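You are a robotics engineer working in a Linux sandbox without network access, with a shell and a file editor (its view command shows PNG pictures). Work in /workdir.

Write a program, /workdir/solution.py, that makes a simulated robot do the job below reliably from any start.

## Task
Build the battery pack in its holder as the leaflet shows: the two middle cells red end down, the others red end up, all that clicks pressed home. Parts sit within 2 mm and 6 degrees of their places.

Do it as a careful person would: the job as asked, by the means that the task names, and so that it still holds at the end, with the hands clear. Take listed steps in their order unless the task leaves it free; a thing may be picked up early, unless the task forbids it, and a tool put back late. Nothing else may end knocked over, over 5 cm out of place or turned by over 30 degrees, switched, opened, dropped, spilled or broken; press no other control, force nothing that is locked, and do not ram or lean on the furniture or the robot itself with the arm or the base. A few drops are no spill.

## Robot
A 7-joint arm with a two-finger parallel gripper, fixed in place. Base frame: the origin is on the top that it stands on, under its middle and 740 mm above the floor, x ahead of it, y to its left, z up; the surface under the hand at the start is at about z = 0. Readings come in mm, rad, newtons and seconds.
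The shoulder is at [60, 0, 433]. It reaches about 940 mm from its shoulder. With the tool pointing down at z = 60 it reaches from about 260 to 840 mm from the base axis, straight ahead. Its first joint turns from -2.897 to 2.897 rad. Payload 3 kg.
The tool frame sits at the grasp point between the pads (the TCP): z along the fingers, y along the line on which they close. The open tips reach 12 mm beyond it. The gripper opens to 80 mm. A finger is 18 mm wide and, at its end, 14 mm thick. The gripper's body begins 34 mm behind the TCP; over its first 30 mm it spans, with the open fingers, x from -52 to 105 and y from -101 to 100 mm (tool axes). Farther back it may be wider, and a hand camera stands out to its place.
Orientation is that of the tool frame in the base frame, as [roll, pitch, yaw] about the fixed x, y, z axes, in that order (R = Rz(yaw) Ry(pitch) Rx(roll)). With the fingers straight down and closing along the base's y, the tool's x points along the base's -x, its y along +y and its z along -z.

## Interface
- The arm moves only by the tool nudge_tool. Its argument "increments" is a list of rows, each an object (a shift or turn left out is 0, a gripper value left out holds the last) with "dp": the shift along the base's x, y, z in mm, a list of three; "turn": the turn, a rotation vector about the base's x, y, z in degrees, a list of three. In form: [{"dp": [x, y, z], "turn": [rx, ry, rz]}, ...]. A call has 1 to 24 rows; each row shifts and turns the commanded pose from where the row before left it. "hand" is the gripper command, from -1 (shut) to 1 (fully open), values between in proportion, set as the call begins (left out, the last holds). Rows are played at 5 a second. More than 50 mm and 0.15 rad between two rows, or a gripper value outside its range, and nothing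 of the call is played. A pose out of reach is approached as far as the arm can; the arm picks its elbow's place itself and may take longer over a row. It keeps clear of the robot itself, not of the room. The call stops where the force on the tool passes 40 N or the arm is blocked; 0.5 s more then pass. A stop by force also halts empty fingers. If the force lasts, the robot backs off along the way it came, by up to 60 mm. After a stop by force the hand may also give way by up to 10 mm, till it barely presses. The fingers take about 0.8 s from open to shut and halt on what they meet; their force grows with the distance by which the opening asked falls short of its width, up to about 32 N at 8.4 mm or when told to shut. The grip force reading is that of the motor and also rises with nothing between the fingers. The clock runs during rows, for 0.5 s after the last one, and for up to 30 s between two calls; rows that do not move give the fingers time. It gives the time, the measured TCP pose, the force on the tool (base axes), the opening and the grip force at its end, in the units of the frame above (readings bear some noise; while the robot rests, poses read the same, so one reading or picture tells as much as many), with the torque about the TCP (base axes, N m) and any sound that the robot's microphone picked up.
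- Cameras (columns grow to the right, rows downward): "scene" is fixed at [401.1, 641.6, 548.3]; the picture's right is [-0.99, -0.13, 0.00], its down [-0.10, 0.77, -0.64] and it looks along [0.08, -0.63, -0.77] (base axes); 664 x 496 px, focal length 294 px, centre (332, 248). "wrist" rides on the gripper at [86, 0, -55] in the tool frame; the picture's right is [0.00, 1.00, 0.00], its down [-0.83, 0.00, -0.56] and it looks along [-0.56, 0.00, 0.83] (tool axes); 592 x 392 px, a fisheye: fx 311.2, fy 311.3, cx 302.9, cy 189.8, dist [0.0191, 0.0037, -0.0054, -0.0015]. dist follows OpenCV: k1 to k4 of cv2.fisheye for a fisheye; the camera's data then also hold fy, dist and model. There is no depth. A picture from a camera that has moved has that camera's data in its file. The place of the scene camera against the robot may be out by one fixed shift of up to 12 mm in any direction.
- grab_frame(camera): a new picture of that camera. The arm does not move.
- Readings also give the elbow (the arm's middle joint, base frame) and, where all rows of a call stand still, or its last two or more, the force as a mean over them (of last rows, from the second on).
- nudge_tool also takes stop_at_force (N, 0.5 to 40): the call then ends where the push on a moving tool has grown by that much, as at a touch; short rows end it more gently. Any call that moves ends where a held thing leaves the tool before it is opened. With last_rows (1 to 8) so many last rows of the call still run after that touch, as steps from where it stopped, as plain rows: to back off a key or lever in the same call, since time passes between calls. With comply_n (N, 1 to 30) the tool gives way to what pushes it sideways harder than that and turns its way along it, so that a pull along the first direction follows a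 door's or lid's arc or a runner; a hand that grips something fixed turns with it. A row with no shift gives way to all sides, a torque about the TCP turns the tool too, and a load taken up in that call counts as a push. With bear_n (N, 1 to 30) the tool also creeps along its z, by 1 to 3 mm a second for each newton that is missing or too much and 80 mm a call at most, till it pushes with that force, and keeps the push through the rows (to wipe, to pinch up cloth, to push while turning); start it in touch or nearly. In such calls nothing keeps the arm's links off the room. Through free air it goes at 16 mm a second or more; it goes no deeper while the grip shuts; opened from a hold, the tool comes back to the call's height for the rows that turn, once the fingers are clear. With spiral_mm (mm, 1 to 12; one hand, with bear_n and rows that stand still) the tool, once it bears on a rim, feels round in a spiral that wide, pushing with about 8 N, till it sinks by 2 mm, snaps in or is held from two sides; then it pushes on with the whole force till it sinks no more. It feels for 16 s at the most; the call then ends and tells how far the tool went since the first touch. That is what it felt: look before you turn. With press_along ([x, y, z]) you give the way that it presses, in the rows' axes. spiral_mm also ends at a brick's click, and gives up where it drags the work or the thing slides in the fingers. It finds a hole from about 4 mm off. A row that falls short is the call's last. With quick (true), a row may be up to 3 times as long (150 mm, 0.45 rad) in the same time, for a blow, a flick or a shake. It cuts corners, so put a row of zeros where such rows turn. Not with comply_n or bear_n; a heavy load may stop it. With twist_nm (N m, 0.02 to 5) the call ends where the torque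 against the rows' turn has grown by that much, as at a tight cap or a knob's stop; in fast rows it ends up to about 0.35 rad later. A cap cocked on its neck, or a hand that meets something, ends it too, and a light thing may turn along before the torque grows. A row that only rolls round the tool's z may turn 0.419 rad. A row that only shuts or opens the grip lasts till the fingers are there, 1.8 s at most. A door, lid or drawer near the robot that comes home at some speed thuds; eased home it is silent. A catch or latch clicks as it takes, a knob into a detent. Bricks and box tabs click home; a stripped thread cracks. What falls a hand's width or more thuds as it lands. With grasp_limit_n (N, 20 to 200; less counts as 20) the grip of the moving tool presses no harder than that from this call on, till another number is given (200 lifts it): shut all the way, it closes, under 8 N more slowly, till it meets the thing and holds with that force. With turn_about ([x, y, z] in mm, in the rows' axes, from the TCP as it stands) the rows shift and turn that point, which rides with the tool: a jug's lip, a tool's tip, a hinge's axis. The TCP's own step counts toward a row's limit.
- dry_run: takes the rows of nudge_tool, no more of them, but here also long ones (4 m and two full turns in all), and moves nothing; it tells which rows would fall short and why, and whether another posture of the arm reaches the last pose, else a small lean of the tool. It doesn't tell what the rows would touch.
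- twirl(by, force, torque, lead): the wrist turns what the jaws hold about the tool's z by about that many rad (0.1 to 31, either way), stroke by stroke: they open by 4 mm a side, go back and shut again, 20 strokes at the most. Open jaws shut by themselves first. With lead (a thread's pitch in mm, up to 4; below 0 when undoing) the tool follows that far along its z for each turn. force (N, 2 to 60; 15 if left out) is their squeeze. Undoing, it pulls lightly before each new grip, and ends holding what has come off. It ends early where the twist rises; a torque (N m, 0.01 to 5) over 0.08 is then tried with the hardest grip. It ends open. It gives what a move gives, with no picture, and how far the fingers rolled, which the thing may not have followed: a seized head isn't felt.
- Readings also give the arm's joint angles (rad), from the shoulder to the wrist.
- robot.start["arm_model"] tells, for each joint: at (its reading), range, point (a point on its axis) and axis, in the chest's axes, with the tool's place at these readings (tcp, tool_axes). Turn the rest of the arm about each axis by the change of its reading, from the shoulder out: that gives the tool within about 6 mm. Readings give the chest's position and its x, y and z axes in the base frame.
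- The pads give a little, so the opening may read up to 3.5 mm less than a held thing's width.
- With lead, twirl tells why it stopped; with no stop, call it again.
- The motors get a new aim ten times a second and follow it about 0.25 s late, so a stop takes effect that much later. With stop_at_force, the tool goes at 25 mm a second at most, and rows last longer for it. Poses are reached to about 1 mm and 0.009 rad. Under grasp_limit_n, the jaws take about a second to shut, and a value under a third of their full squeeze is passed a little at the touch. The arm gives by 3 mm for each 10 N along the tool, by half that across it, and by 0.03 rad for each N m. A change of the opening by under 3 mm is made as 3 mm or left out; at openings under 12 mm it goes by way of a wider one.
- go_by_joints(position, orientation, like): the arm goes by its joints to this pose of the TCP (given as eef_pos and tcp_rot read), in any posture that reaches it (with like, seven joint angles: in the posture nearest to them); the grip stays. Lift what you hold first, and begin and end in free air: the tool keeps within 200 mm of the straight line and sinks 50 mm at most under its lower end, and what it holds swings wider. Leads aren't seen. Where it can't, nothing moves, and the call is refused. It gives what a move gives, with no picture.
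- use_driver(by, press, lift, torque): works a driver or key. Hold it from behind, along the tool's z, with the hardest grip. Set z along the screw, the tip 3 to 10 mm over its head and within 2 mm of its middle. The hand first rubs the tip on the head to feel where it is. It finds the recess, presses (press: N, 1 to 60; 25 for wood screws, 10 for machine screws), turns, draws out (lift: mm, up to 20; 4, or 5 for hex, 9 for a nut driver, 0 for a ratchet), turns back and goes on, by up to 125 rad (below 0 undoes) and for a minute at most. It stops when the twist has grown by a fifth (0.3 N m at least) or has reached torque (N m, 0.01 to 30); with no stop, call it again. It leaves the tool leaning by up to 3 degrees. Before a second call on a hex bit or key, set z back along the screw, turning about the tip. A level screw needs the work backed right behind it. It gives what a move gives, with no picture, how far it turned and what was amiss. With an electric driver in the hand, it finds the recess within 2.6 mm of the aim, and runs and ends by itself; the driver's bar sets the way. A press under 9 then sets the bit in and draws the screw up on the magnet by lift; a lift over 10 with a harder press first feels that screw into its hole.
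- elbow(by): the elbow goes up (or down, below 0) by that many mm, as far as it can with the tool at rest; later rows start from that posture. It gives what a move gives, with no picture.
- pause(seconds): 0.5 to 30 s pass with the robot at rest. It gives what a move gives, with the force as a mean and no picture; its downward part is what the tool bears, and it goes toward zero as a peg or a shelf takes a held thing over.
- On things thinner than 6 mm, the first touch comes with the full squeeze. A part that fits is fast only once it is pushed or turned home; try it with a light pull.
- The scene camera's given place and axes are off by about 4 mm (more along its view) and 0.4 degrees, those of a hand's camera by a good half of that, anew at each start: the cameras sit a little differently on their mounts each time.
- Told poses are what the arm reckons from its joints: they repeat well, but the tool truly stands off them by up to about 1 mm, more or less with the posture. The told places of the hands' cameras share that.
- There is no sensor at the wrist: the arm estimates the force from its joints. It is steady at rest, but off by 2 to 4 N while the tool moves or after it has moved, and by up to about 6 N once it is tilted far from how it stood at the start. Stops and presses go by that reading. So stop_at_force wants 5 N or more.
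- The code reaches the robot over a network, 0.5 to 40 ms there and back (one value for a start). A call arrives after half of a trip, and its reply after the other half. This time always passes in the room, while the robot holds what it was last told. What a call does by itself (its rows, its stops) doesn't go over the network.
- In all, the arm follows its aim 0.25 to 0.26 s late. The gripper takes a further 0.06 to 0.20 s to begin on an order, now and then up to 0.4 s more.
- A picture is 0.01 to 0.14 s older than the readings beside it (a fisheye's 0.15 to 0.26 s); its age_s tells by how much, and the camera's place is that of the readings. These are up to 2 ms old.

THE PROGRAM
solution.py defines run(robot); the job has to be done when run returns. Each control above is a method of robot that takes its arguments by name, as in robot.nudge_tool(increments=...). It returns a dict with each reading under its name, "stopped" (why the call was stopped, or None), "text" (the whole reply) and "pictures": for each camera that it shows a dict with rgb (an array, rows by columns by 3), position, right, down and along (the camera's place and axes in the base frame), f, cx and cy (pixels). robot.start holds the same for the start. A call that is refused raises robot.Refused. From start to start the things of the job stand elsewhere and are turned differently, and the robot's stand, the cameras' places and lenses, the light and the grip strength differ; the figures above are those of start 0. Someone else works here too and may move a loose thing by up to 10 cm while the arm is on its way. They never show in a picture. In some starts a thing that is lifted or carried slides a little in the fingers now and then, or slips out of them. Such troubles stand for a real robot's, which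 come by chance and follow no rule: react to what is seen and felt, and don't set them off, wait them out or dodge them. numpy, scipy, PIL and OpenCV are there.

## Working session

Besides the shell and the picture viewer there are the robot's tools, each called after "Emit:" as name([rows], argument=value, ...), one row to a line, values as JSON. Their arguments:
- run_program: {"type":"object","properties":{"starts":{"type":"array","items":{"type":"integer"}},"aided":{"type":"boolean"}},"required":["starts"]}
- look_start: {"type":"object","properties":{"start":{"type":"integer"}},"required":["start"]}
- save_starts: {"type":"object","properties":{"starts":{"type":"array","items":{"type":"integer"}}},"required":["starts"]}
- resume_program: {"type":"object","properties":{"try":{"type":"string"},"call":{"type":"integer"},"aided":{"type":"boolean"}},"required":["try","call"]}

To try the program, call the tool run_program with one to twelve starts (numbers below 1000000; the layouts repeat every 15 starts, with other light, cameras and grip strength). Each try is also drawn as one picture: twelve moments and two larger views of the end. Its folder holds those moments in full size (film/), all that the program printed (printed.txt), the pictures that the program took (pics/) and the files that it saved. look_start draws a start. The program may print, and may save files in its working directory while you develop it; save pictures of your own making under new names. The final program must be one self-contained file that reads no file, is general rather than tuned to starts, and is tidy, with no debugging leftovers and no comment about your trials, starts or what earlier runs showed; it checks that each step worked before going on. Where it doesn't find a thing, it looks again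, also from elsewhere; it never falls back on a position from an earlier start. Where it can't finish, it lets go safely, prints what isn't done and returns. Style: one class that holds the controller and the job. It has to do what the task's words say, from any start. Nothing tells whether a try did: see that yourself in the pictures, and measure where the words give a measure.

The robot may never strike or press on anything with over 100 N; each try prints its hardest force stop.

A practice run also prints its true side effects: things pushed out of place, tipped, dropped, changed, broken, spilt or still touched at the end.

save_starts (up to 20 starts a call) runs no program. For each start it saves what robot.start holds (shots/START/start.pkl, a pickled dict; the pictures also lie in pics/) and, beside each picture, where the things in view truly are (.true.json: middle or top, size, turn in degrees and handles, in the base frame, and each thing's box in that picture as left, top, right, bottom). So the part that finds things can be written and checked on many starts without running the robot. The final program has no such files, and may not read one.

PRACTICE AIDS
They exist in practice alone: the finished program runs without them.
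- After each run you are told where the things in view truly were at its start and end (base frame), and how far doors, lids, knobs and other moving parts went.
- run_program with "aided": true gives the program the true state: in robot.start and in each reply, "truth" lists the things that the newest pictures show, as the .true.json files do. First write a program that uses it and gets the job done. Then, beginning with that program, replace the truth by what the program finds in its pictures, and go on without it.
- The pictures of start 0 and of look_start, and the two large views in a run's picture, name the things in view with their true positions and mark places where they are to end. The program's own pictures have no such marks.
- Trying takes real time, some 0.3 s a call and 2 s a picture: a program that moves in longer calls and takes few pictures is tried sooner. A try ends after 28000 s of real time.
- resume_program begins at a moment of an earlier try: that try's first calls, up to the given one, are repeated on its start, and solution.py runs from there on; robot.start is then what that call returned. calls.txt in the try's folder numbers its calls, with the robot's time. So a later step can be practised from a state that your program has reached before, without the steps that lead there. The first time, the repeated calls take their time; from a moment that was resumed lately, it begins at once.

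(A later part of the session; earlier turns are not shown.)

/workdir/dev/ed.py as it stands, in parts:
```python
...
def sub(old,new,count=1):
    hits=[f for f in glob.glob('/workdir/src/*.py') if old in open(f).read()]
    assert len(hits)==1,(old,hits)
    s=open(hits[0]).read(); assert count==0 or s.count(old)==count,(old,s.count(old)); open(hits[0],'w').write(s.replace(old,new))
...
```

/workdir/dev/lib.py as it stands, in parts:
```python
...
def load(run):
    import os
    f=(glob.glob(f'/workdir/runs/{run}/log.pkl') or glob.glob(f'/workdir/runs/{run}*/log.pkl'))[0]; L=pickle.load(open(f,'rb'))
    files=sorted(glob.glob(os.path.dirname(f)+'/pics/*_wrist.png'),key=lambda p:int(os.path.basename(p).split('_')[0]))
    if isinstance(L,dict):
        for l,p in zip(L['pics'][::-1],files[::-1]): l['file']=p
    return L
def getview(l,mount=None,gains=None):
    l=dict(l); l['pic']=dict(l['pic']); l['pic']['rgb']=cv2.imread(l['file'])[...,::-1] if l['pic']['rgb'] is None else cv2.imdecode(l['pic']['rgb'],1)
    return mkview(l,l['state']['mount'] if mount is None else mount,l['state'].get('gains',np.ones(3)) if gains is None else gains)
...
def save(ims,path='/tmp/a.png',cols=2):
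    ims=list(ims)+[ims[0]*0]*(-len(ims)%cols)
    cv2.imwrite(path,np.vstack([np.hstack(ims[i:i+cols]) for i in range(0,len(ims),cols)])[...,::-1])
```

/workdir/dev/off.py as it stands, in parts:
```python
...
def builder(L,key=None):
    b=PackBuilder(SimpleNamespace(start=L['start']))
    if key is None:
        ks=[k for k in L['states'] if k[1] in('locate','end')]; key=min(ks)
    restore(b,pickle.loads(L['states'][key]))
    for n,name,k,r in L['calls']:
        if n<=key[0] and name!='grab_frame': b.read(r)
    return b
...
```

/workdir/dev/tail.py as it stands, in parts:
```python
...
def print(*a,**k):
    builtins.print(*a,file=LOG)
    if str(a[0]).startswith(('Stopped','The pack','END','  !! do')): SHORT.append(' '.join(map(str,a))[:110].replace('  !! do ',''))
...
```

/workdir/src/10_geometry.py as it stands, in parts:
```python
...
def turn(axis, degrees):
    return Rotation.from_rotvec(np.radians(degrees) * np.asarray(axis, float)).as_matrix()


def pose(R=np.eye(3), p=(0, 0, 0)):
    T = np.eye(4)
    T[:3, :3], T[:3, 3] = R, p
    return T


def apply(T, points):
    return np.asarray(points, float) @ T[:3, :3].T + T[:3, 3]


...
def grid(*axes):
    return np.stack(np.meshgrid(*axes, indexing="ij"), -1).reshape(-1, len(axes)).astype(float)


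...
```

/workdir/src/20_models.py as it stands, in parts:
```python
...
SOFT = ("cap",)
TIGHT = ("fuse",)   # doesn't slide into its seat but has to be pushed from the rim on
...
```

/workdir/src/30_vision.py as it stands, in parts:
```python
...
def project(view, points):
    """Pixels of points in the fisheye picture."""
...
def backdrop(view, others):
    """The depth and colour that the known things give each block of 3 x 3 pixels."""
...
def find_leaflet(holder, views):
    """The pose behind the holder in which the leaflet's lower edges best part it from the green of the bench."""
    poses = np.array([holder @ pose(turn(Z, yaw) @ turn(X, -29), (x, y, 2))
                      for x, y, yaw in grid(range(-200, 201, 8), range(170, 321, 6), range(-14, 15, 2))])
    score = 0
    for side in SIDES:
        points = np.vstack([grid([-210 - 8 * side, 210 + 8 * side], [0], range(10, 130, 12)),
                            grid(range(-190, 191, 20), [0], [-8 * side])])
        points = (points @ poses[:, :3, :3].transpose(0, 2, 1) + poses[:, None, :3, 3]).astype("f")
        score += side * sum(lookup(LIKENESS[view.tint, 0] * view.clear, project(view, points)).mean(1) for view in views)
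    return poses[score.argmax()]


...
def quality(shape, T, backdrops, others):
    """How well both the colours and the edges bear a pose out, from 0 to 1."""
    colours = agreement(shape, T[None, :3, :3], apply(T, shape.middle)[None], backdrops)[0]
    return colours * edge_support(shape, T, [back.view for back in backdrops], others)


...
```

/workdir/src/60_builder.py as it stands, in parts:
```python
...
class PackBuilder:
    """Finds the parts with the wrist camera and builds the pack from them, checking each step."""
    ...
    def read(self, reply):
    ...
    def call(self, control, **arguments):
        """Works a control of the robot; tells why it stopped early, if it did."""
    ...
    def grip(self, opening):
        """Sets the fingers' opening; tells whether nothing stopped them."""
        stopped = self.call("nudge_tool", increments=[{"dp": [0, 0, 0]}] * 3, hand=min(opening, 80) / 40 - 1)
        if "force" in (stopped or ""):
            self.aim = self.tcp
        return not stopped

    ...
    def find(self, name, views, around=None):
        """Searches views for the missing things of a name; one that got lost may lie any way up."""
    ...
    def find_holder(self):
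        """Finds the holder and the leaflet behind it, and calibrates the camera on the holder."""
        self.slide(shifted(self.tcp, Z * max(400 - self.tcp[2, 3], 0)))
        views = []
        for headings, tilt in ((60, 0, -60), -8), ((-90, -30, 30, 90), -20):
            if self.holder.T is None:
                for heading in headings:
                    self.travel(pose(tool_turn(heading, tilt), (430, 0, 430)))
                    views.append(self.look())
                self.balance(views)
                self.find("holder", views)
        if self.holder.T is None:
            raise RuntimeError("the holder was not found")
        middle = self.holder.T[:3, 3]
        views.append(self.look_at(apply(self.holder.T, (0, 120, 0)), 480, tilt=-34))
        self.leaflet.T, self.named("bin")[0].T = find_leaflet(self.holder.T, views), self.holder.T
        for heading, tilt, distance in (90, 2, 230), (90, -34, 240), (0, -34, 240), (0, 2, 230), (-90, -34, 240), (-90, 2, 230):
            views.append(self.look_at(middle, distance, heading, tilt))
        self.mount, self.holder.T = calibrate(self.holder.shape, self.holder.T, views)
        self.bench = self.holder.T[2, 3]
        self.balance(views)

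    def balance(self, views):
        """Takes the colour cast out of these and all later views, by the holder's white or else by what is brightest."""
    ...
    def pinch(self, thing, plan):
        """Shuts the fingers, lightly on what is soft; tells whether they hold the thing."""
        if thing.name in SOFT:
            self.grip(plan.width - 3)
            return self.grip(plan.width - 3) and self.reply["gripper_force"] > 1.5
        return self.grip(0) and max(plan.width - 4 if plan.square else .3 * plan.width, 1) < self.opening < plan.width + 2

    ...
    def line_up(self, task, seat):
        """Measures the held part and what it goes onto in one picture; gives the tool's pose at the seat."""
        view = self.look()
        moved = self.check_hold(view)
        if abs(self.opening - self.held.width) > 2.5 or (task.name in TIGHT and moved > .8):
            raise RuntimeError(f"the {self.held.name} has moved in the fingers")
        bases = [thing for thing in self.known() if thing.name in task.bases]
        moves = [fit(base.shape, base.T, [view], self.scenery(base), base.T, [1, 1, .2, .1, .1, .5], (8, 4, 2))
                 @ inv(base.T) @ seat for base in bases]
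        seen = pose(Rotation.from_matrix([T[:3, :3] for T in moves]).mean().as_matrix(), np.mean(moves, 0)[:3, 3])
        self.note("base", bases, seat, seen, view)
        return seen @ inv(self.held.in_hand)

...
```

View /tmp/a.png

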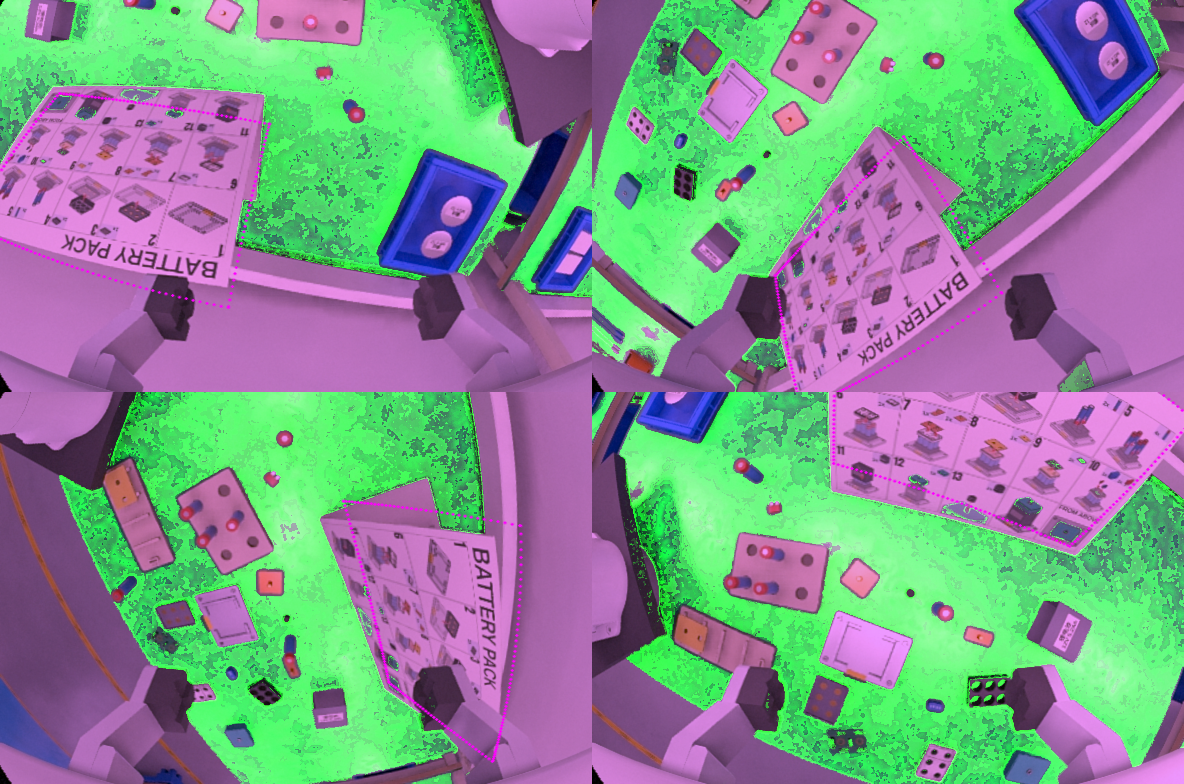

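```bash
cd /workdir && cat > /tmp/lf.py <<'E'
exec(open('/workdir/dev/off.py').read())
def rel(H,T):
    P=inv(H)@T; return '%s yaw %.0f'%(P[:3,3].round(),np.degrees(np.arctan2(P[1,0],P[0,0])))
for r in sys.argv[1:]:
    L=load(r); b=builder(L); n0=min(k[0] for k in L['states'] if k[1]=='survey')
    ls=[l for l in L['pics'] if l['n']<=n0]
    views=[getview(l,b.mount,b.gains) for l in ls]; t0=time.time()
    rough=ls[-1]['state']['things'][1]['T']
    print(r,'rough holder',rel(b.holder.T,rough),'| old',rel(b.holder.T,b.leaflet.T),'| new',rel(b.holder.T,find_leaflet(b.holder.T,views[:-6])),'| all',rel(b.holder.T,find_leaflet(b.holder.T,views)),'%.0fs'%(time.time()-t0),flush=True)
E
cat dev/par.sh; nproc; T=500 dev/par.sh /tmp/lf.py "028_start46 028_start47 028_start48" "028_start49 028_start50 028_start51" "028_start52 028_start53" "028_start55 028_start56"
```

```text
#!/bin/bash
# par.sh script "args1" "args2"
export OMP_NUM_THREADS=1 OPENBLAS_NUM_THREADS=1
timeout ${T:-500} python $1 $2 > /tmp/o1 2>&1 & timeout ${T:-500} python $1 $3 > /tmp/o2 2>&1; wait; cat /tmp/o1 /tmp/o2 | cut -c1-${W:-330}
2
028_start46 rough holder [  1.  -2. -11.] yaw -0 | old [ 10. 258.  -9.] yaw 2 | new [  8. 248.   2.] yaw 2 | all [  8. 248.   2.] yaw 2 2s
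028_start47 rough holder [-0.  2. -2.] yaw -0 | old [ 33. 244.   0.] yaw 2 | new [ 32. 248.   2.] yaw 2 | all [ 32. 242.   2.] yaw 2 2s
028_start48 rough holder [-2. -3. -7.] yaw 0 | old [132. 228.  -5.] yaw 0 | new [136. 224.   2.] yaw 0 | all [128. 224.   2.] yaw 0 2s
028_start49 rough holder [-2. -1. -1.] yaw -0 | old [ -1. 205.   1.] yaw -0 | new [ -8. 206.   2.] yaw -0 | all [ -8. 206.   2.] yaw -0 2s
028_start50 rough holder [ 3. -2.  8.] yaw -0 | old [ 36. 240.  10.] yaw -4 | new [ 40. 236.   2.] yaw -4 | all [ 40. 236.   2.] yaw -4 2s
028_start51 rough holder [-2. -3.  7.] yaw -0 | old [-57. 245.   9.] yaw 6 | new [-64. 242.   2.] yaw 6 | all [-64. 242.   2.] yaw 6 2s
```

```bash
cd /workdir && T=500 dev/par.sh /tmp/lf.py "028_start52 028_start53 025_start30 025_start33 025_start36" "028_start55 028_start56 025_start38 025_start39 025_start43"
```

```text
028_start52 rough holder [ 3. -1.  9.] yaw -0 | old [-29. 241.  11.] yaw 6 | new [-32. 242.   2.] yaw 6 | all [-32. 236.   2.] yaw 6 2s
028_start53 rough holder [  7. -15. -12.] yaw -0 | old [-129.  215.   -9.] yaw -0 | new [-128.  218.    2.] yaw 2 | all [-128.  218.    2.] yaw 2 2s
025_start30 rough holder [1. 2. 3.] yaw -0 | old [ 65. 250.   5.] yaw 6 | new [ 64. 254.   2.] yaw 6 | all [ 72. 254.   2.] yaw 6 2s
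025_start33 rough holder [ -2.  -4. -13.] yaw 0 | old [133. 226. -10.] yaw 0 | new [128. 224.   2.] yaw -0 | all [128. 224.   2.] yaw -0 2s
025_start36 rough holder [-0. -2.  3.] yaw -0 | old [-56. 246.   5.] yaw 6 | new [-64. 242.   2.] yaw 6 | all [-64. 242.   2.] yaw 6 2s
028_start55 rough holder [ 2. -5. -1.] yaw -0 | old [-13. 285.   1.] yaw -10 | new [ 64. 242.   2.] yaw 8 | all [ 72. 242.   2.] yaw 8 2s
028_start56 rough holder [-3.  5. -5.] yaw -0 | old [ 78. 246.  -3.] yaw -2 | new [ 80. 248.   2.] yaw 0 | all [ 80. 248.   2.] yaw 0 2s
025_start38 rough holder [ 1. -7. -5.] yaw -1 | old [-132.  218.   -3.] yaw 1 | new [-128.  218.    2.] yaw 2 | all [-128.  218.    2.] yaw 2 2s
025_start39 rough holder [-3.  1. -5.] yaw -0 | old [ 37. 189.  -3.] yaw 6 | new [ 40. 188.   2.] yaw 6 | all [ 40. 188.   2.] yaw 6 2s
025_start43 rough holder [  6.  -8. -15.] yaw -0 | old [ 54. 228. -13.] yaw -2 | new [ 48. 230.   2.] yaw -2 | all [ 48. 230.   2.] yaw -2 2s
```

```bash
cd /workdir && cat dev/ed.py && timeout 60 python - <<'E'
exec(open('/workdir/dev/ed.py').read())
sub('''        self.bench = self.holder.T[2, 3]
        self.balance(views)
''','''        self.bench = self.holder.T[2, 3]
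        self.balance(views)
        self.leaflet.T = find_leaflet(self.holder.T, views)
''')
E
cat > /tmp/fh.py <<'E'
exec(open('/workdir/dev/off.py').read())
def rel(H,T):
    P=inv(H)@T; return '%s yaw %.0f'%(P[:3,3].round(),np.degrees(np.arctan2(P[1,0],P[0,0])))
for r in sys.argv[1:]:
    L=load(r); b=PackBuilder(SimpleNamespace(start=L['start'])); t0=time.time()
    views=[getview(l,np.eye(4),np.ones(3)) for l in L['pics'][:3]]
    b.balance(views); b.find('holder',views)
    if b.holder.T is None: print(r,'NOT FOUND',b.gains); continue
    H=b.holder.T
    q=quality(b.holder.shape,H,[backdrop(v,[]) for v in views],[])
    if r!='028_start57': views.append(getview(L['pics'][3],np.eye(4),b.gains))
    print(r,b.gains,H[:3,3],'q %.2f'%q,rel(H,find_leaflet(H,views)),'%.0fs'%(time.time()-t0),flush=True)
E
T=560 dev/par.sh /tmp/fh.py "028_start57 028_start55 028_start46 028_start47 028_start48 028_start49" "028_start50 028_start51 028_start52 028_start53 028_start56 025_start43"
```

```text
import glob,re
def sub(old,new,count=1):
    hits=[f for f in glob.glob('/workdir/src/*.py') if old in open(f).read()]
    assert len(hits)==1,(old,hits)
    s=open(hits[0]).read(); assert count==0 or s.count(old)==count,(old,s.count(old)); open(hits[0],'w').write(s.replace(old,new))
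def redef(name,new):
    """replace a whole def (function or method)"""
    for f in glob.glob('/workdir/src/*.py'):
        s=open(f).read(); m=re.search(r'^( *)def %s\(.*\n(?:(?:\1 +.*)?\n)*'%name,s,re.M)
        if m and len(m.group(1))==len(new.lstrip('\n'))-len(new.lstrip('\n').lstrip(' ')) or (m and not new.strip()):
            tail=len(m.group(0))-len(m.group(0).rstrip('\n'))
            open(f,'w').write(s[:m.start()]+(new.strip('\n')+'\n'*tail if new.strip() else '')+s[m.end():]); return
    raise SystemExit('no def '+name)
028_start57 [1.11 1.   0.93] [ 527.56 -251.22   -0.3 ] q 0.67 [ -8. 242.   2.] yaw 14 13s
028_start55 [0.9 1.  1.1] [ 426.12 -283.86   -1.24] q 0.79 [ 64. 242.   2.] yaw 8 14s
028_start46 [1.02 1.   0.98] [500.    51.26 -12.21] q 0.64 [  8. 260.   2.] yaw 2 12s
028_start47 [1.03 1.   0.98] [ 549.8  -106.9    -1.79] q 0.81 [ 32. 242.   2.] yaw 2 12s
028_start48 [1.01 1.   0.98] [553.47 198.18  -7.07] q 0.76 [136. 230.   2.] yaw -0 14s
028_start49 [0.96 1.   1.04] [551.75 196.97  -1.53] q 0.85 [ -8. 206.   2.] yaw 0 15s
028_start50 [1.   1.   0.99] [ 525.65 -247.56    8.85] q 0.75 [ 32. 242.   2.] yaw -4 12s
028_start51 [0.98 1.   0.99] [497.78  51.36   6.43] q 0.78 [-64. 248.   2.] yaw 6 13s
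028_start52 [1.03 1.   1.02] [ 547.43 -103.75    9.27] q 0.70 [-32. 236.   2.] yaw 6 10s
028_start53 [1.   1.   0.98] [ 421.28 -294.36  -10.92] q 0.65 [-136.  230.    2.] yaw 0 11s
028_start56 [0.98 1.   1.  ] [ 525.69 -255.98   -5.01] q 0.76 [ 80. 242.   2.] yaw -2 12s
025_start43 [0.98 1.   1.01] [ 425.16 -283.32   -9.39] q 0.79 [ 48. 230.   2.] yaw -2 11s
```

```bash
cd /workdir && timeout 60 python - <<'E'
exec(open('/workdir/dev/ed.py').read())
sub('''    poses = np.array([holder @ pose(turn(Z, yaw) @ turn(X, -29), (x, y, 2))
                      for x, y, yaw in grid(range(-200, 201, 8), range(170, 321, 6), range(-14, 15, 2))])''',
'''    poses = np.array([holder @ pose(turn(Z, yaw) @ turn(X, -29), (x, y, 2 - holder[2, 3]))
                      for x, y, yaw in grid(range(-240, 241, 8), range(150, 331, 6), range(-20, 21, 2))])''')
E
cat > /tmp/fh2.py <<'E'
exec(open('/workdir/dev/off.py').read())
L=load('028_start57'); b=PackBuilder(SimpleNamespace(start=L['start'])); t0=time.time()
views=[getview(l,np.eye(4),np.ones(3)) for l in L['pics'][:4]]
b.balance(views); b.find('holder',views); H=b.holder.T; T=find_leaflet(H,views); print(inv(H)@T)
ims=[]
for v in views:
    im=(255*(v.rgb.clip(0,255)/255.)**.7).astype('uint8')
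    pts=np.vstack([grid([-210,210],[0],range(0,297,8)),grid(range(-210,211,8),[0],[0,297])])
    for p in project(v,apply(T,pts)): cv2.circle(im,tuple((p*16).astype(int)),14,(255,0,255),-1,cv2.LINE_AA,4)
    ims.append(im)
save(ims)
E
timeout 200 python /tmp/fh2.py
```

```text
[[  0.96  -0.24  -0.13  -0.  ]
 [  0.28   0.84   0.47 240.  ]
 [  0.    -0.48   0.87   3.24]
 [  0.     0.     0.     1.  ]]
```

View /tmp/a.png

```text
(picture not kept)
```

```bash
cd /workdir && grep -n "range(-240, 241" src/30_vision.py && grep -n "find_leaflet" src/60_builder.py && tail -40 runs/028_start56/log.txt | cut -c1-200
```

```text
303:                      for x, y, yaw in grid(range(-240, 241, 8), range(150, 331, 6), range(-20, 21, 2))])
223:        self.leaflet.T, self.named("bin")[0].T = find_leaflet(self.holder.T, views), self.holder.T
229:        self.leaflet.T = find_leaflet(self.holder.T, views)
    globals()['b']=b; exec(CFG.get('code','b.build()'),globals())
                      ~~~~^^^^^^^^^^^^^^^^^^^^^^^^^^^^^^^^^^^^^^^
  File "<string>", line 1, in <module>
  File "solution.py", line 1559, in build
    self.persist(self.do, left[0])
    ~~~~~~~~~~~~^^^^^^^^^^^^^^^^^^
  File "solution.py", line 1544, in persist
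    return action(*arguments)
  File "solution.py", line 1624, in f
    try: r=old(b,*a,**k)
           ~~~^^^^^^^^^^
  File "solution.py", line 1525, in do
    self.shift(thing, task)
    ~~~~~~~~~~^^^^^^^^^^^^^
  File "solution.py", line 1431, in shift
    return self.put_down(plan.place)
           ~~~~~~~~~~~~~^^^^^^^^^^^^
  File "solution.py", line 1624, in f
    try: r=old(b,*a,**k)
           ~~~^^^^^^^^^^
  File "solution.py", line 1330, in put_down
    self.travel(shifted(place, Z * 30) @ inv(thing.in_hand))
    ~~~~~~~~~~~^^^^^^^^^^^^^^^^^^^^^^^^^^^^^^^^^^^^^^^^^^^^^
  File "solution.py", line 960, in travel
    if all(self.swing(q) for q, before in zip(stops, [self.q] + stops) if abs(q - before).max() > .004):
       ~~~^^^^^^^^^^^^^^^^^^^^^^^^^^^^^^^^^^^^^^^^^^^^^^^^^^^^^^^^^^^^^^^^^^^^^^^^^^^^^^^^^^^^^^^^^^^^^
  File "solution.py", line 960, in <genexpr>
    if all(self.swing(q) for q, before in zip(stops, [self.q] + stops) if abs(q - before).max() > .004):
           ~~~~~~~~~~^^^
  File "solution.py", line 968, in swing
    stopped = self.call("go_by_joints", position=T[:3, 3].tolist(), like=q.tolist(),
                        orientation=Rotation.from_matrix(T[:3, :3]).as_euler("xyz").tolist())
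  File "solution.py", line 886, in call
    self.read(getattr(self.robot, control)(**arguments))
              ~~~~~~~~~~~~~~~~~~~~~~~~~~~~^^^^^^^^^^^^^
  File "solution.py", line 1589, in f
    if s.n>CFG.get('call',0)+int(CFG.get('cap',1900)) or t-T0>int(CFG.get('secs',5400)): raise KeyboardInterrupt
                                                                                         ^^^^^^^^^^^^^^^^^^^^^^^
KeyboardInterrupt
END calls 1901 real 2967 wait 1791 sim 2576
```

```bash
cd /workdir && for s in 49 52 46; do echo "== $s"; sed -n '/do 17 cap/,$p' runs/028_start$s/log.txt | cut -c1-190 | head -40; done; cat dev/calls.py
```

```text
== 49
=== do 17 cap call 1050 t 1462
  locate@1050 cap c=[242.6  23.9   5.2] up=[-0. -0.  1.] yaw -180.0 
  plan_insertion@1058 w 16 gap 6 tcp(part) [-0.  0. 16.] tilt 0 cam -0 -> [550. 195. 117.] up [0. 0. 1.] 
  plan_insertion@1058 w 16 gap 6 tcp(part) [ 0.  0. 16.] tilt 0 cam -0 -> [550. 195. 117.] up [ 0. -0.  1.] 
  plan_shift@1058 w 16 gap 6 tcp(part) [-1.2 -0.3 16.1] tilt 22 cam +22 -> [422. 308.  -0.] up [0. 0. 1.] [7s]
  pick@1058 w 14.0 off [ 0.7  0.  -0.3] [ 0.1 -0.1  0.1] 
    hold@1075 still 0.61 [-0.1 -0.7 -0. ] [ 0. -0.  0.] | slid 0.89 [-2.1  0.2  1.5] [ -0.1 -10.7  -0.2] | true  SLID
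  locate@1079 cap c=[420.5 309.    5.2] up=[0. 0. 1.] yaw 28.0 
  plan_insertion@1086 w 16 gap 6 tcp(part) [-0. -0. 16.] tilt 0 cam -0 -> [550. 195. 117.] up [-0.  0.  1.] 
      1094 nudge_tool {'hand': np.float64(-0.6799999999999999)} [420.6 309.3  15.9] F [1.3 0.1 1.3] w 10.6 stopped in row 3: the held thing left th 
  pick@1086 w 10.6 off [0.1 0.  0.3] [ 0.2 -0.2  0.1] 
    hold@1100 still 0.40 [ 0.3 -0.   0.2] [ 0. -0. -0.] | slid 0.57 [ 0.5 -0.1 -0.9] [-0.   9.2  0.1] | true  SLID
    base [ 0.1  0.2 -0.3] 0.6
    hold@1103 still 0.75 [-0.1  0.1 -0. ] [-0.  -0.1  0. ] | slid 0.82 [-1.4  0.2  1.1] [-0.2 -2.9 -0. ] | true  
  !! insert the cap has moved in the fingers
  !! do the cap has moved in the fingers
    hold@1108 still 0.84 [ 0.1 -0.   0.1] [ 0.  -0.1 -0. ] | slid 0.89 [-1.7  0.1  1.5] [-0.  -3.8 -0. ] | true  
=== do 17 cap call 1113 t 1552
  locate@1113 cap c=[420.8 310.5   5.2] up=[-0.  0.  1.] yaw -62.2 
  plan_insertion@1119 w 16 gap 6 tcp(part) [-0. -0. 16.] tilt 0 cam -0 -> [550. 195. 117.] up [-0.  0.  1.] [6s]
  pick@1119 w 14.0 off [-0.  -0.   0.1] [-0. -0. -0.] 
    hold@1133 still 0.63 [-0.4 -1.1 -0.2] [-0.   0.1  0. ] | slid 0.71 [-0.2  0.5 -0.8] [-0.1  7.7  0.1] | true  
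    base [-0.  -0.  -0.2] 0.3
    hold@1136 still 0.67 [0.1 0.7 0.1] [-0.1  0.1  0.1] | slid 0.69 [ 0.3  0.7 -0.3] [-0.4  4.   0.1] | true  
    base [-0.1  0.1 -0.4] 0.3
    sunk@1138 [-0.2 -0.   1. ] F [0.6 1.1 1.3]
    inspect@1146 q 0.68 [ 0.3 -0.5  1.6] [-0.2  2.3 -0. ] 
      1156 nudge_tool {} [550.7 196.4 139.5] F [ 0.9 -1.2 13.2] w 0.0  heard: snap
    pressed@1156 [-0.8 -0.6 -0.1] F [ 0.9 -1.2 13.2]
The pack is built.
END calls 1159 real 2485 wait 1740 sim 1609
== 52
=== do 17 cap call 1092 t 1569
  locate@1092 cap c=[ 410.7 -124.2    5.6] up=[-0.  0.  1.] yaw 179.9 
  plan_insertion@1100 w 16 gap 6 tcp(part) [ 0. -0. 16.] tilt 0 cam -0 -> [ 550. -105.  117.] up [-0.  0.  1.] 
      1111 nudge_tool {'hand': np.float64(-0.6799999999999999)} [ 410.7 -124.2   16.7] F [ 1.1  1.3 -0.6] w 10.4 stopped in row 3: the held thing left th 
  pick@1100 w 10.3 off [-0.4 -0.   0.7] [-0.  -0.2 -0. ] 
    hold@1117 still 0.38 [-0.6  0.3 -0.4] [ 0. -0. -0.] | slid 0.51 [ 0.6  0.1 -0.6] [-0.  10.2 -0. ] | true  SLID
    base [ 0.4  0.3 -0.5] 0.1
    hold@1120 still 0.67 [0.1 0.3 0.1] [-0.  -0.1  0. ] | slid 0.67 [-0.5  0.3  0.6] [-0.  -2.1 -0. ] | true  
  !! insert the cap has moved in the fingers
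  !! do the cap has moved in the fingers
    hold@1125 still 0.76 [-0.1 -0.  -0. ] [-0.  0.  0.] | slid 0.80 [-1.1 -0.2  0.7] [-0.1 -1.3  0. ] | true  
=== do 17 cap call 1130 t 1618
  locate@1130 cap c=[ 410.6 -125.8    5.6] up=[-0. -0.  1.] yaw 89.8 
  plan_insertion@1138 w 16 gap 6 tcp(part) [ 0.  0. 14.] tilt 0 cam -0 -> [ 550. -105.  117.] up [-0.  0.  1.] 
      1149 nudge_tool {'hand': np.float64(-0.6799999999999999)} [ 410.6 -125.5   14.8] F [1.  0.5 1. ] w 11.6 stopped in row 3: the held thing left th 
  pick@1138 w 10.6 off [0.  0.  0.6] [ 0.1  0.1 -0.2] 
    hold@1155 still 0.37 [0.  0.2 0. ] [-0. -0.  0.] | slid 0.49 [-0.1  0.  -2. ] [-0.  -2.7 -0. ] | true  SLID
    base [ 0.1  0.2 -0.3] 0.2
    hold@1158 still 0.41 [ 0.5 -0.2  0.3] [ 0. -0. -0.] | slid 0.70 [-1.1 -0.6  2.5] [-0.1  4.9  0. ] | true  SLID
  !! insert the cap has moved in the fingers
  !! do the cap has moved in the fingers
    hold@1163 still 0.64 [-0.2 -0.2 -0.1] [-0.1  0.2  0.1] | slid 0.84 [-0.9  0.1  0.2] [ 0.1  4.3 -0.1] | true  SLID
=== do 17 cap call 1168 t 1667
  locate@1168 cap c=[ 410.4 -124.5    5.6] up=[ 0. -0.  1.] yaw -0.1 
  plan_insertion@1175 w 16 gap 6 tcp(part) [-0. -0. 16.] tilt 0 cam +0 -> [ 550. -105.  117.] up [ 0. -0.  1.] 
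  pick@1175 w 14.1 off [-0.4 -0.1  0.2] [-0.2 -0.2 -0.3] 
    hold@1191 still 0.44 [-0.4  0.2 -0.3] [-0. -0.  0.] | slid 0.62 [ 0.2 -0.4 -0.2] [ 0.1  9.5 -0.1] | true  SLID
    base [-0.2  0.3 -0.4] 0.3
    hold@1194 still 0.71 [ 0.  -0.1  0.1] [ 0.  0. -0.] | slid 0.80 [-1.8  0.2  1.6] [-0.1 -2.7 -0.1] | true  SLID
    base [ 0.2  0.5 -0.7] 0.2
    sunk@1196 [-1.   0.6  0.7] F [2.  0.2 1.1]
    inspect@1204 q 0.68 [ 0.2 -0.1 -0.3] [-1.3  1.8  0. ] 
      1217 nudge_tool {} [ 549.9 -104.7  139.3] F [ 1.   0.8 19.5] w 0.0  heard: snap
    pressed@1217 [ 0.2  0.  -0.8] F [ 1.   0.8 19.5]
The pack is built.
END calls 1220 real 2704 wait 1922 sim 1731
== 46
=== do 17 cap call 1110 t 1606
  locate@1110 cap c=[423.6 135.4   4.3] up=[ 0. -0.  1.] yaw 179.8 
  plan_insertion@1119 w 16 gap 6 tcp(part) [ 0. -0. 16.] tilt 0 cam +0 -> [499.  54. 116.] up [-0.  0.  1.] 
  pick@1119 w 14.1 off [ 0.1 -0.   0.6] [-0.1  0.1  0.2] 
    hold@1133 still 0.63 [-0.4  0.8 -0.3] [ 0.   0.2 -0. ] | slid 0.75 [-0.3  0.5 -0.6] [-0.2  6.6  0.1] | true  SLID
    base [ 0.2  1.  -0.3] -0.0
    hold@1136 still 0.86 [-0.1 -0.7  0. ] [ 0.1  0.1 -0.1] | slid 0.86 [-1.2 -0.7  1. ] [ 0.2 -0.9  0.1] | true  
    base [ 0.3  1.3 -0.6] -0.1
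    sunk@1138 [0.6 0.3 1.4] F [-0.6 -1.6  0.8]
    inspect@1146 q 0.69 [ 0.4  0.8 -0.2] [ 1.  -1.3 -0. ] 
      1158 nudge_tool {} [499.9  54.4 138.7] F [-1.4  0.4 19.5] w 0.0  heard: snap
    pressed@1158 [ 0. -0. -0.] F [-1.4  0.4 19.5]
The pack is built.
END calls 1161 real 2508 wait 1671 sim 1671
import pickle,sys,numpy as np
from scipy.spatial.transform import Rotation as Ro
np.set_printoptions(precision=2,suppress=True,linewidth=200,floatmode='fixed')
L=pickle.load(open(sys.argv[1]+'/log.pkl','rb')); a,b=int(sys.argv[2]),int(sys.argv[3])
cmd=None
for n,name,k,r in L['calls']:
    if name=='grab_frame': continue
    p=np.array(r['eef_pos']); R=Ro.from_euler('xyz',r['tcp_rot'])
    if name=='go_by_joints': cmd=np.array(k['position']); cR=Ro.from_euler('xyz',k['orientation']); d=0*cmd
    elif name=='nudge_tool' and cmd is not None:
        d=sum(np.array(x.get('dp',[0,0,0])) for x in k['increments']); cmd=cmd+d
        for x in k['increments']: cR=Ro.from_rotvec(np.radians(x.get('turn',[0,0,0])))*cR
    else: d=np.zeros(3)
    if a<=n<=b: print(n,name[:5],len(k.get('increments',[])),'d',d,'p',p,'p-cmd',p-cmd,np.degrees((R*cR.inv()).as_rotvec()),'F',np.array(r['ft_force']),'t',r['time_s'],'S' if r['stopped'] else '')
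```

```bash
cd /workdir && timeout 60 python - <<'E'
exec(open('/workdir/dev/ed.py').read())
sub('''            self.grip(plan.width - 3)
            return self.grip(plan.width - 3) and self.reply["gripper_force"] > 1.5''','''            self.grip(plan.width - 3)
            self.call("pause", seconds=1.5)
            return self.reply["gripper_force"] > 1.5''')
sub('''        if abs(self.opening - self.held.width) > 2.5 or (task.name in TIGHT and moved > .8):''',
'''        twisted = task.name not in SOFT and abs(self.opening - self.held.width) > 2.5
        if twisted or (task.name in TIGHT and moved > .8):''')
E
grep -v "^    hold\|^    base" runs/028_start56/log.txt | cut -c1-210 | head -130
```

```text
  find_holder@0 holder c=[ 527.1 -250.8    8.3] up=[-0. -0.  1.] yaw 135.0 mount [1.7 1.4 1.3] [-0.1  0.1 -0.1] leaflet [ 78. 246.  -3.] [75s]
  survey@39 missing [] [308s]
=== do 0 foot call 64 t 83
  locate@64 foot c=[280.6 -84.8   5.3] up=[0. 0. 1.] yaw 40.0 truth d=[-0.4  0.2 -0.7] yaw -140.0 tilt 0 [7s]
  plan_insertion@74 w 56 gap 6 tcp(part) [-0.   0.  16.3] tilt 0 cam -0 -> [ 527. -251.   10.] up [0. 0. 1.] 
  plan_insertion@74 w 56 gap 6 tcp(part) [-0.   0.  16.3] tilt 0 cam -0 -> [ 527. -251.   10.] up [0. 0. 1.] 
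  plan_shift@74 w 56 gap 6 tcp(part) [ 2.9 -0.  16.3] tilt 15 cam +15 -> [369. 134.  -0.] up [0. 0. 1.] 
  pick@74 w 55.2 off [ 0.4 -0.   0.3] [-0.2 -0.1  0.2] 
  !! put_down the foot slipped out of the fingers
  !! do the foot slipped out of the fingers
      91 nudge_tool {} [370.3 130.9  47.8] F [-0.7  0.6 -1.2] w 0.0 stopped in row 1: the held thing left th 
=== do 0 foot call 91 t 150
  search@91 foot c=[368.9 133.6   4. ] up=[ 0. -0. -1.] yaw 120.1 truth d=[-0.1  0.6 -2. ] yaw 120.0 tilt 0 [6s]
  locate@91 foot c=[369.2 133.3   5.3] up=[-0.  0.  1.] yaw -59.6 truth d=[ 0.2  0.3 -0.7] yaw 120.0 tilt 0 [19s]
  plan_insertion@105 w 56 gap 6 tcp(part) [ 0.  -0.  16.3] tilt 0 cam -0 -> [ 527. -251.   10.] up [-0. -0.  1.] 
  pick@105 w 55.3 off [-0.4  0.   0.2] [ 0.1 -0.  -0. ] 
    sunk@125 [-0.3 -0.  -0. ] F [0.3 0.3 1.4]
    inspect@133 q 0.55 [ 0.1 -0.3 -0.1] [-0.2  0.1  0.4]  d=[ 0.1  0.1 -0.7] yaw -45.0 tilt 0
=== do 1 lower spacer call 133 t 215
  locate@133 lower spacer c=[533.8 -89.9   9.8] up=[-0.  0.  1.] yaw 167.6 truth d=[ 0.8  0.1 -0.2] yaw 167.0 tilt 0 [5s]
  plan_insertion@139 w 50 gap 6 tcp(part) [ 0.  -0.  19.4] tilt 0 cam -0 -> [ 527. -251.   16.] up [-0. -0.  1.] 
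  pick@139 w 49.9 off [-0.1  0.   0.3] [ 0.1 -0.   0.3] 
      150 go_by_joints {} [ 526.2 -252.    65.1] F [0.6 1.8 0.3] w 5.9 the held thing left the tool; the comman 
  !! insert the lower spacer slipped out of the fingers
  !! do the lower spacer slipped out of the fingers
=== do 1 lower spacer call 151 t 239
  survey@157 missing [] [26s]
  search@151 lower spacer c=[ 530.3 -249.1   28. ] up=[0.01 0.08 1.  ] yaw -45.6 truth d=[ 0.3 -1.1 -1. ] yaw 133.0 tilt 6 [27s]
  survey@198 missing [] [8s]
  search@192 lower spacer c=[ 530.1 -249.    28.2] up=[0.   0.07 1.  ] yaw -45.5 truth d=[ 0.1 -1.  -0.8] yaw 133.0 tilt 6 [9s]
  survey@240 missing [] [10s]
  search@234 lower spacer c=[ 530.5 -248.8   27.7] up=[0.   0.08 1.  ] yaw -46.0 truth d=[ 0.5 -0.8 -1.3] yaw 133.0 tilt 6 [13s]
  !! locate the lower spacer could not be made out
  !! do the lower spacer could not be made out
=== do 1 lower spacer call 268 t 393
  survey@281 missing [] [13s]
  search@275 lower spacer c=[ 219.1 -171.    14.4] up=[-0.  0.  1.] yaw 97.7 truth d=[-310.9   77.   -14.6] yaw 133.0 tilt 6 [14s]
  survey@327 missing ['lower spacer'] [26s]
  survey@357 missing [] [26s]
  search@318 lower spacer c=[ 225.4 -169.1   19.8] up=[ 0. -0.  1.] yaw 93.4 truth d=[-304.6   78.9   -9.2] yaw 133.0 tilt 6 [53s]
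  survey@424 missing ['lower spacer'] [28s]
  survey@453 missing [] [20s]
  search@417 lower spacer c=[ 530.2 -248.6   27.6] up=[0.01 0.11 0.99] yaw -46.7 truth d=[ 0.2 -0.6 -1.4] yaw 133.0 tilt 6 [50s]
  !! locate the lower spacer could not be made out
  !! do the lower spacer could not be made out
  survey@507 missing [] [10s]
=== do 1 lower spacer call 535 t 736
  survey@548 missing [] [14s]
  search@542 lower spacer c=[ 224.  -169.2   19.3] up=[-0. -0.  1.] yaw -87.9 truth d=[-306.    78.8   -9.7] yaw 133.0 tilt 6 [15s]
  survey@591 missing [] [14s]
  search@584 lower spacer c=[ 530.5 -248.6   27.3] up=[ 0.02 -0.08  1.  ] yaw 133.6 truth d=[ 0.5 -0.6 -1.7] yaw 133.0 tilt 6 [16s]
  survey@634 missing [] [8s]
  search@628 lower spacer c=[ 530.5 -249.    28.3] up=[-0.   -0.08  1.  ] yaw 134.0 truth d=[ 0.5 -1.  -0.7] yaw 133.0 tilt 6 [9s]
  !! locate the lower spacer could not be made out
  !! do the lower spacer could not be made out
=== do 1 lower spacer call 665 t 915
  survey@678 missing [] [13s]
  search@672 lower spacer c=[ 530.5 -248.8   28.3] up=[ 0.01 -0.09  1.  ] yaw 134.0 truth d=[ 0.5 -0.8 -0.7] yaw 133.0 tilt 6 [14s]
  survey@719 missing [] [10s]
  search@713 lower spacer c=[ 530.6 -248.6   28.3] up=[0.01 0.09 1.  ] yaw -45.7 truth d=[ 0.6 -0.6 -0.7] yaw 133.0 tilt 6 [11s]
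  survey@761 missing [] [8s]
  search@755 lower spacer c=[ 530.6 -248.8   28.7] up=[-0.04 -0.05  1.  ] yaw 134.1 truth d=[ 0.6 -0.8 -0.3] yaw 133.0 tilt 6 [9s]
  !! locate the lower spacer could not be made out
  !! do the lower spacer could not be made out
=== do 1 lower spacer call 790 t 1082
  survey@803 missing [] [9s]
  search@797 lower spacer c=[ 530.3 -248.9   28. ] up=[0.01 0.06 1.  ] yaw -46.5 truth d=[ 0.3 -0.9 -1. ] yaw 133.0 tilt 6 [10s]
  survey@845 missing [] [13s]
  search@839 lower spacer c=[ 221.6 -169.9   15.5] up=[ 0. -0.  1.] yaw 93.3 truth d=[-308.4   78.1  -13.5] yaw 133.0 tilt 6 [14s]
  locate@790 lower spacer c=[ 234.6 -167.8   29.3] up=[-0. -1.  0.] yaw 93.7 truth d=[-295.4   80.2    0.3] yaw 133.0 tilt 6 [48s]
  plan_shift@883 w 68 gap 6 tcp(part) [  0.  -18.1 -11.4] tilt 38 cam +38 -> [561. -49.  25.] up [ 0. -1.  0.] [6s]
  !! pick the fingers missed the lower spacer
  !! do the fingers missed the lower spacer
  survey@897 missing [] 
=== do 1 lower spacer call 927 t 1270
  locate@927 lower spacer c=[ 232.2 -168.3   24.8] up=[ 0. -1.  0.] yaw -85.9 truth d=[-297.8   79.7   -4.2] yaw 133.0 tilt 6 
  !! do no way was found to take the lower spacer
=== do 1 lower spacer call 938 t 1302
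  survey@953 missing [] [8s]
  search@945 lower spacer c=[ 530.8 -248.7   26.6] up=[ 0.   -0.09  1.  ] yaw 134.1 truth d=[ 0.8 -0.7 -2.4] yaw 133.0 tilt 6 [9s]
  survey@996 missing [] [11s]
  search@990 lower spacer c=[ 530.6 -248.7   28.3] up=[0.02 0.06 1.  ] yaw -44.9 truth d=[ 0.6 -0.7 -0.7] yaw 133.0 tilt 6 [12s]
  survey@1037 missing [] [9s]
  search@1031 lower spacer c=[ 530.3 -248.9   28.3] up=[ 0.   -0.08  1.  ] yaw 133.9 truth d=[ 0.3 -0.9 -0.7] yaw 133.0 tilt 6 [9s]
  !! locate the lower spacer could not be made out
  !! do the lower spacer could not be made out
=== do 1 lower spacer call 1067 t 1472
  survey@1080 missing [] [11s]
  search@1074 lower spacer c=[ 530.1 -248.7   28.3] up=[0.   0.09 1.  ] yaw -46.1 truth d=[ 0.1 -0.7 -0.7] yaw 133.0 tilt 6 [13s]
  survey@1122 missing ['lower spacer'] [16s]
  survey@1149 missing [] [28s]
  search@1116 lower spacer c=[ 530.5 -248.4   27.9] up=[ 0.01 -0.09  1.  ] yaw 133.3 truth d=[ 0.5 -0.4 -1.1] yaw 133.0 tilt 6 [45s]
  survey@1215 missing [] [17s]
  search@1209 lower spacer c=[ 530.2 -248.8   27.9] up=[0.   0.08 1.  ] yaw -46.2 truth d=[ 0.2 -0.8 -1.1] yaw 133.0 tilt 6 [18s]
  !! locate the lower spacer could not be made out
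  !! do the lower spacer could not be made out
  survey@1244 missing [] 
=== do 1 lower spacer call 1274 t 1738
  survey@1287 missing [] [8s]
  search@1281 lower spacer c=[ 530.5 -248.8   27.9] up=[0.   0.08 1.  ] yaw -46.1 truth d=[ 0.5 -0.8 -1.1] yaw 133.0 tilt 6 [8s]
  survey@1329 missing [] [9s]
  search@1323 lower spacer c=[ 529.6 -250.1   26.9] up=[-0.  0.  1.] yaw -45.7 truth d=[-0.4 -2.1 -2.1] yaw 133.0 tilt 6 [9s]
  survey@1371 missing [] [11s]
  search@1365 lower spacer c=[ 530.4 -248.7   27.9] up=[0.01 0.06 1.  ] yaw -46.3 truth d=[ 0.4 -0.7 -1.1] yaw 133.0 tilt 6 [11s]
  !! locate the lower spacer could not be made out
  !! do the lower spacer could not be made out
=== do 1 lower spacer call 1401 t 1907
  survey@1414 missing ['lower spacer'] [8s]
  survey@1445 missing [] [11s]
  search@1408 lower spacer c=[ 530.6 -248.3   26.9] up=[ 0. -0.  1.] yaw 133.8 truth d=[ 0.6 -0.3 -2.1] yaw 133.0 tilt 6 [19s]
  survey@1513 missing [] [8s]
  search@1507 lower spacer c=[ 530.6 -248.2   27.4] up=[0.04 0.   1.  ] yaw -44.2 truth d=[ 0.6 -0.2 -1.6] yaw 133.0 tilt 6 [8s]
  survey@1555 missing [] [9s]
  search@1549 lower spacer c=[ 530.5 -248.8   27.8] up=[ 0.01 -0.08  1.  ] yaw 133.9 truth d=[ 0.5 -0.8 -1.2] yaw 133.0 tilt 6 [9s]
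  !! locate the lower spacer could not be made out
  !! do the lower spacer could not be made out
=== do 1 lower spacer call 1585 t 2148
  survey@1598 missing ['lower spacer'] [7s]
  survey@1627 missing [] [11s]
  search@1592 lower spacer c=[ 529.2 -248.9   29.9] up=[ 0. -0.  1.] yaw 133.5 truth d=[-0.8 -0.9  0.9] yaw 133.0 tilt 6 [18s]
  locate@1585 lower spacer c=[ 529.9 -248.7   28.4] up=[ 0. -0.  1.] yaw 133.7 truth d=[-0.1 -0.7 -0.6] yaw 133.0 tilt 6 [29s]
    pressed@1699 [-1.1 -0.2  3.4] F [-4.8 -0.3 24.2]
    inspect@1707 q 0.45 [ 1.1 -0.8 -0.7] [-5.1 -0.3  1.4]  d=[ 0.9 -0.7 -0.6] yaw 135.0 tilt 6
  plan_insertion@1707 w 50 gap 6 tcp(part) [ 0.  -0.  23.4] tilt 5 cam +0 -> [ 527. -251.   16.] up [-0. -0.  1.] 
  pick@1707 w 49.8 off [-0.5 -0.1  0.7] [-0.1 -0.1 -0.1] 
    sunk@1724 [-0.7 -0.2 -0.3] F [0.1 0.2 6.1]
    inspect@1732 q 0.52 [ 0.4  0.7 -0.6] [ 0.1 -0.  -0.1]  d=[ 1.   0.1 -0.2] yaw 135.0 tilt 0
=== do 2 cell call 1732 t 2339
  locate@1732 cell c=[ 363.4 -360.1   32.5] up=[0. 0. 1.] yaw 180.0 truth d=[ 0.4 -0.1 -0.5] yaw 44.0 tilt 0 
  plan_shift@1738 w 18 gap 6 tcp(part) [-2.2 -8.2 37.4] tilt 60 cam +60 -> [ 379. -275.    9.] up [-0. -1.  0.] 
```

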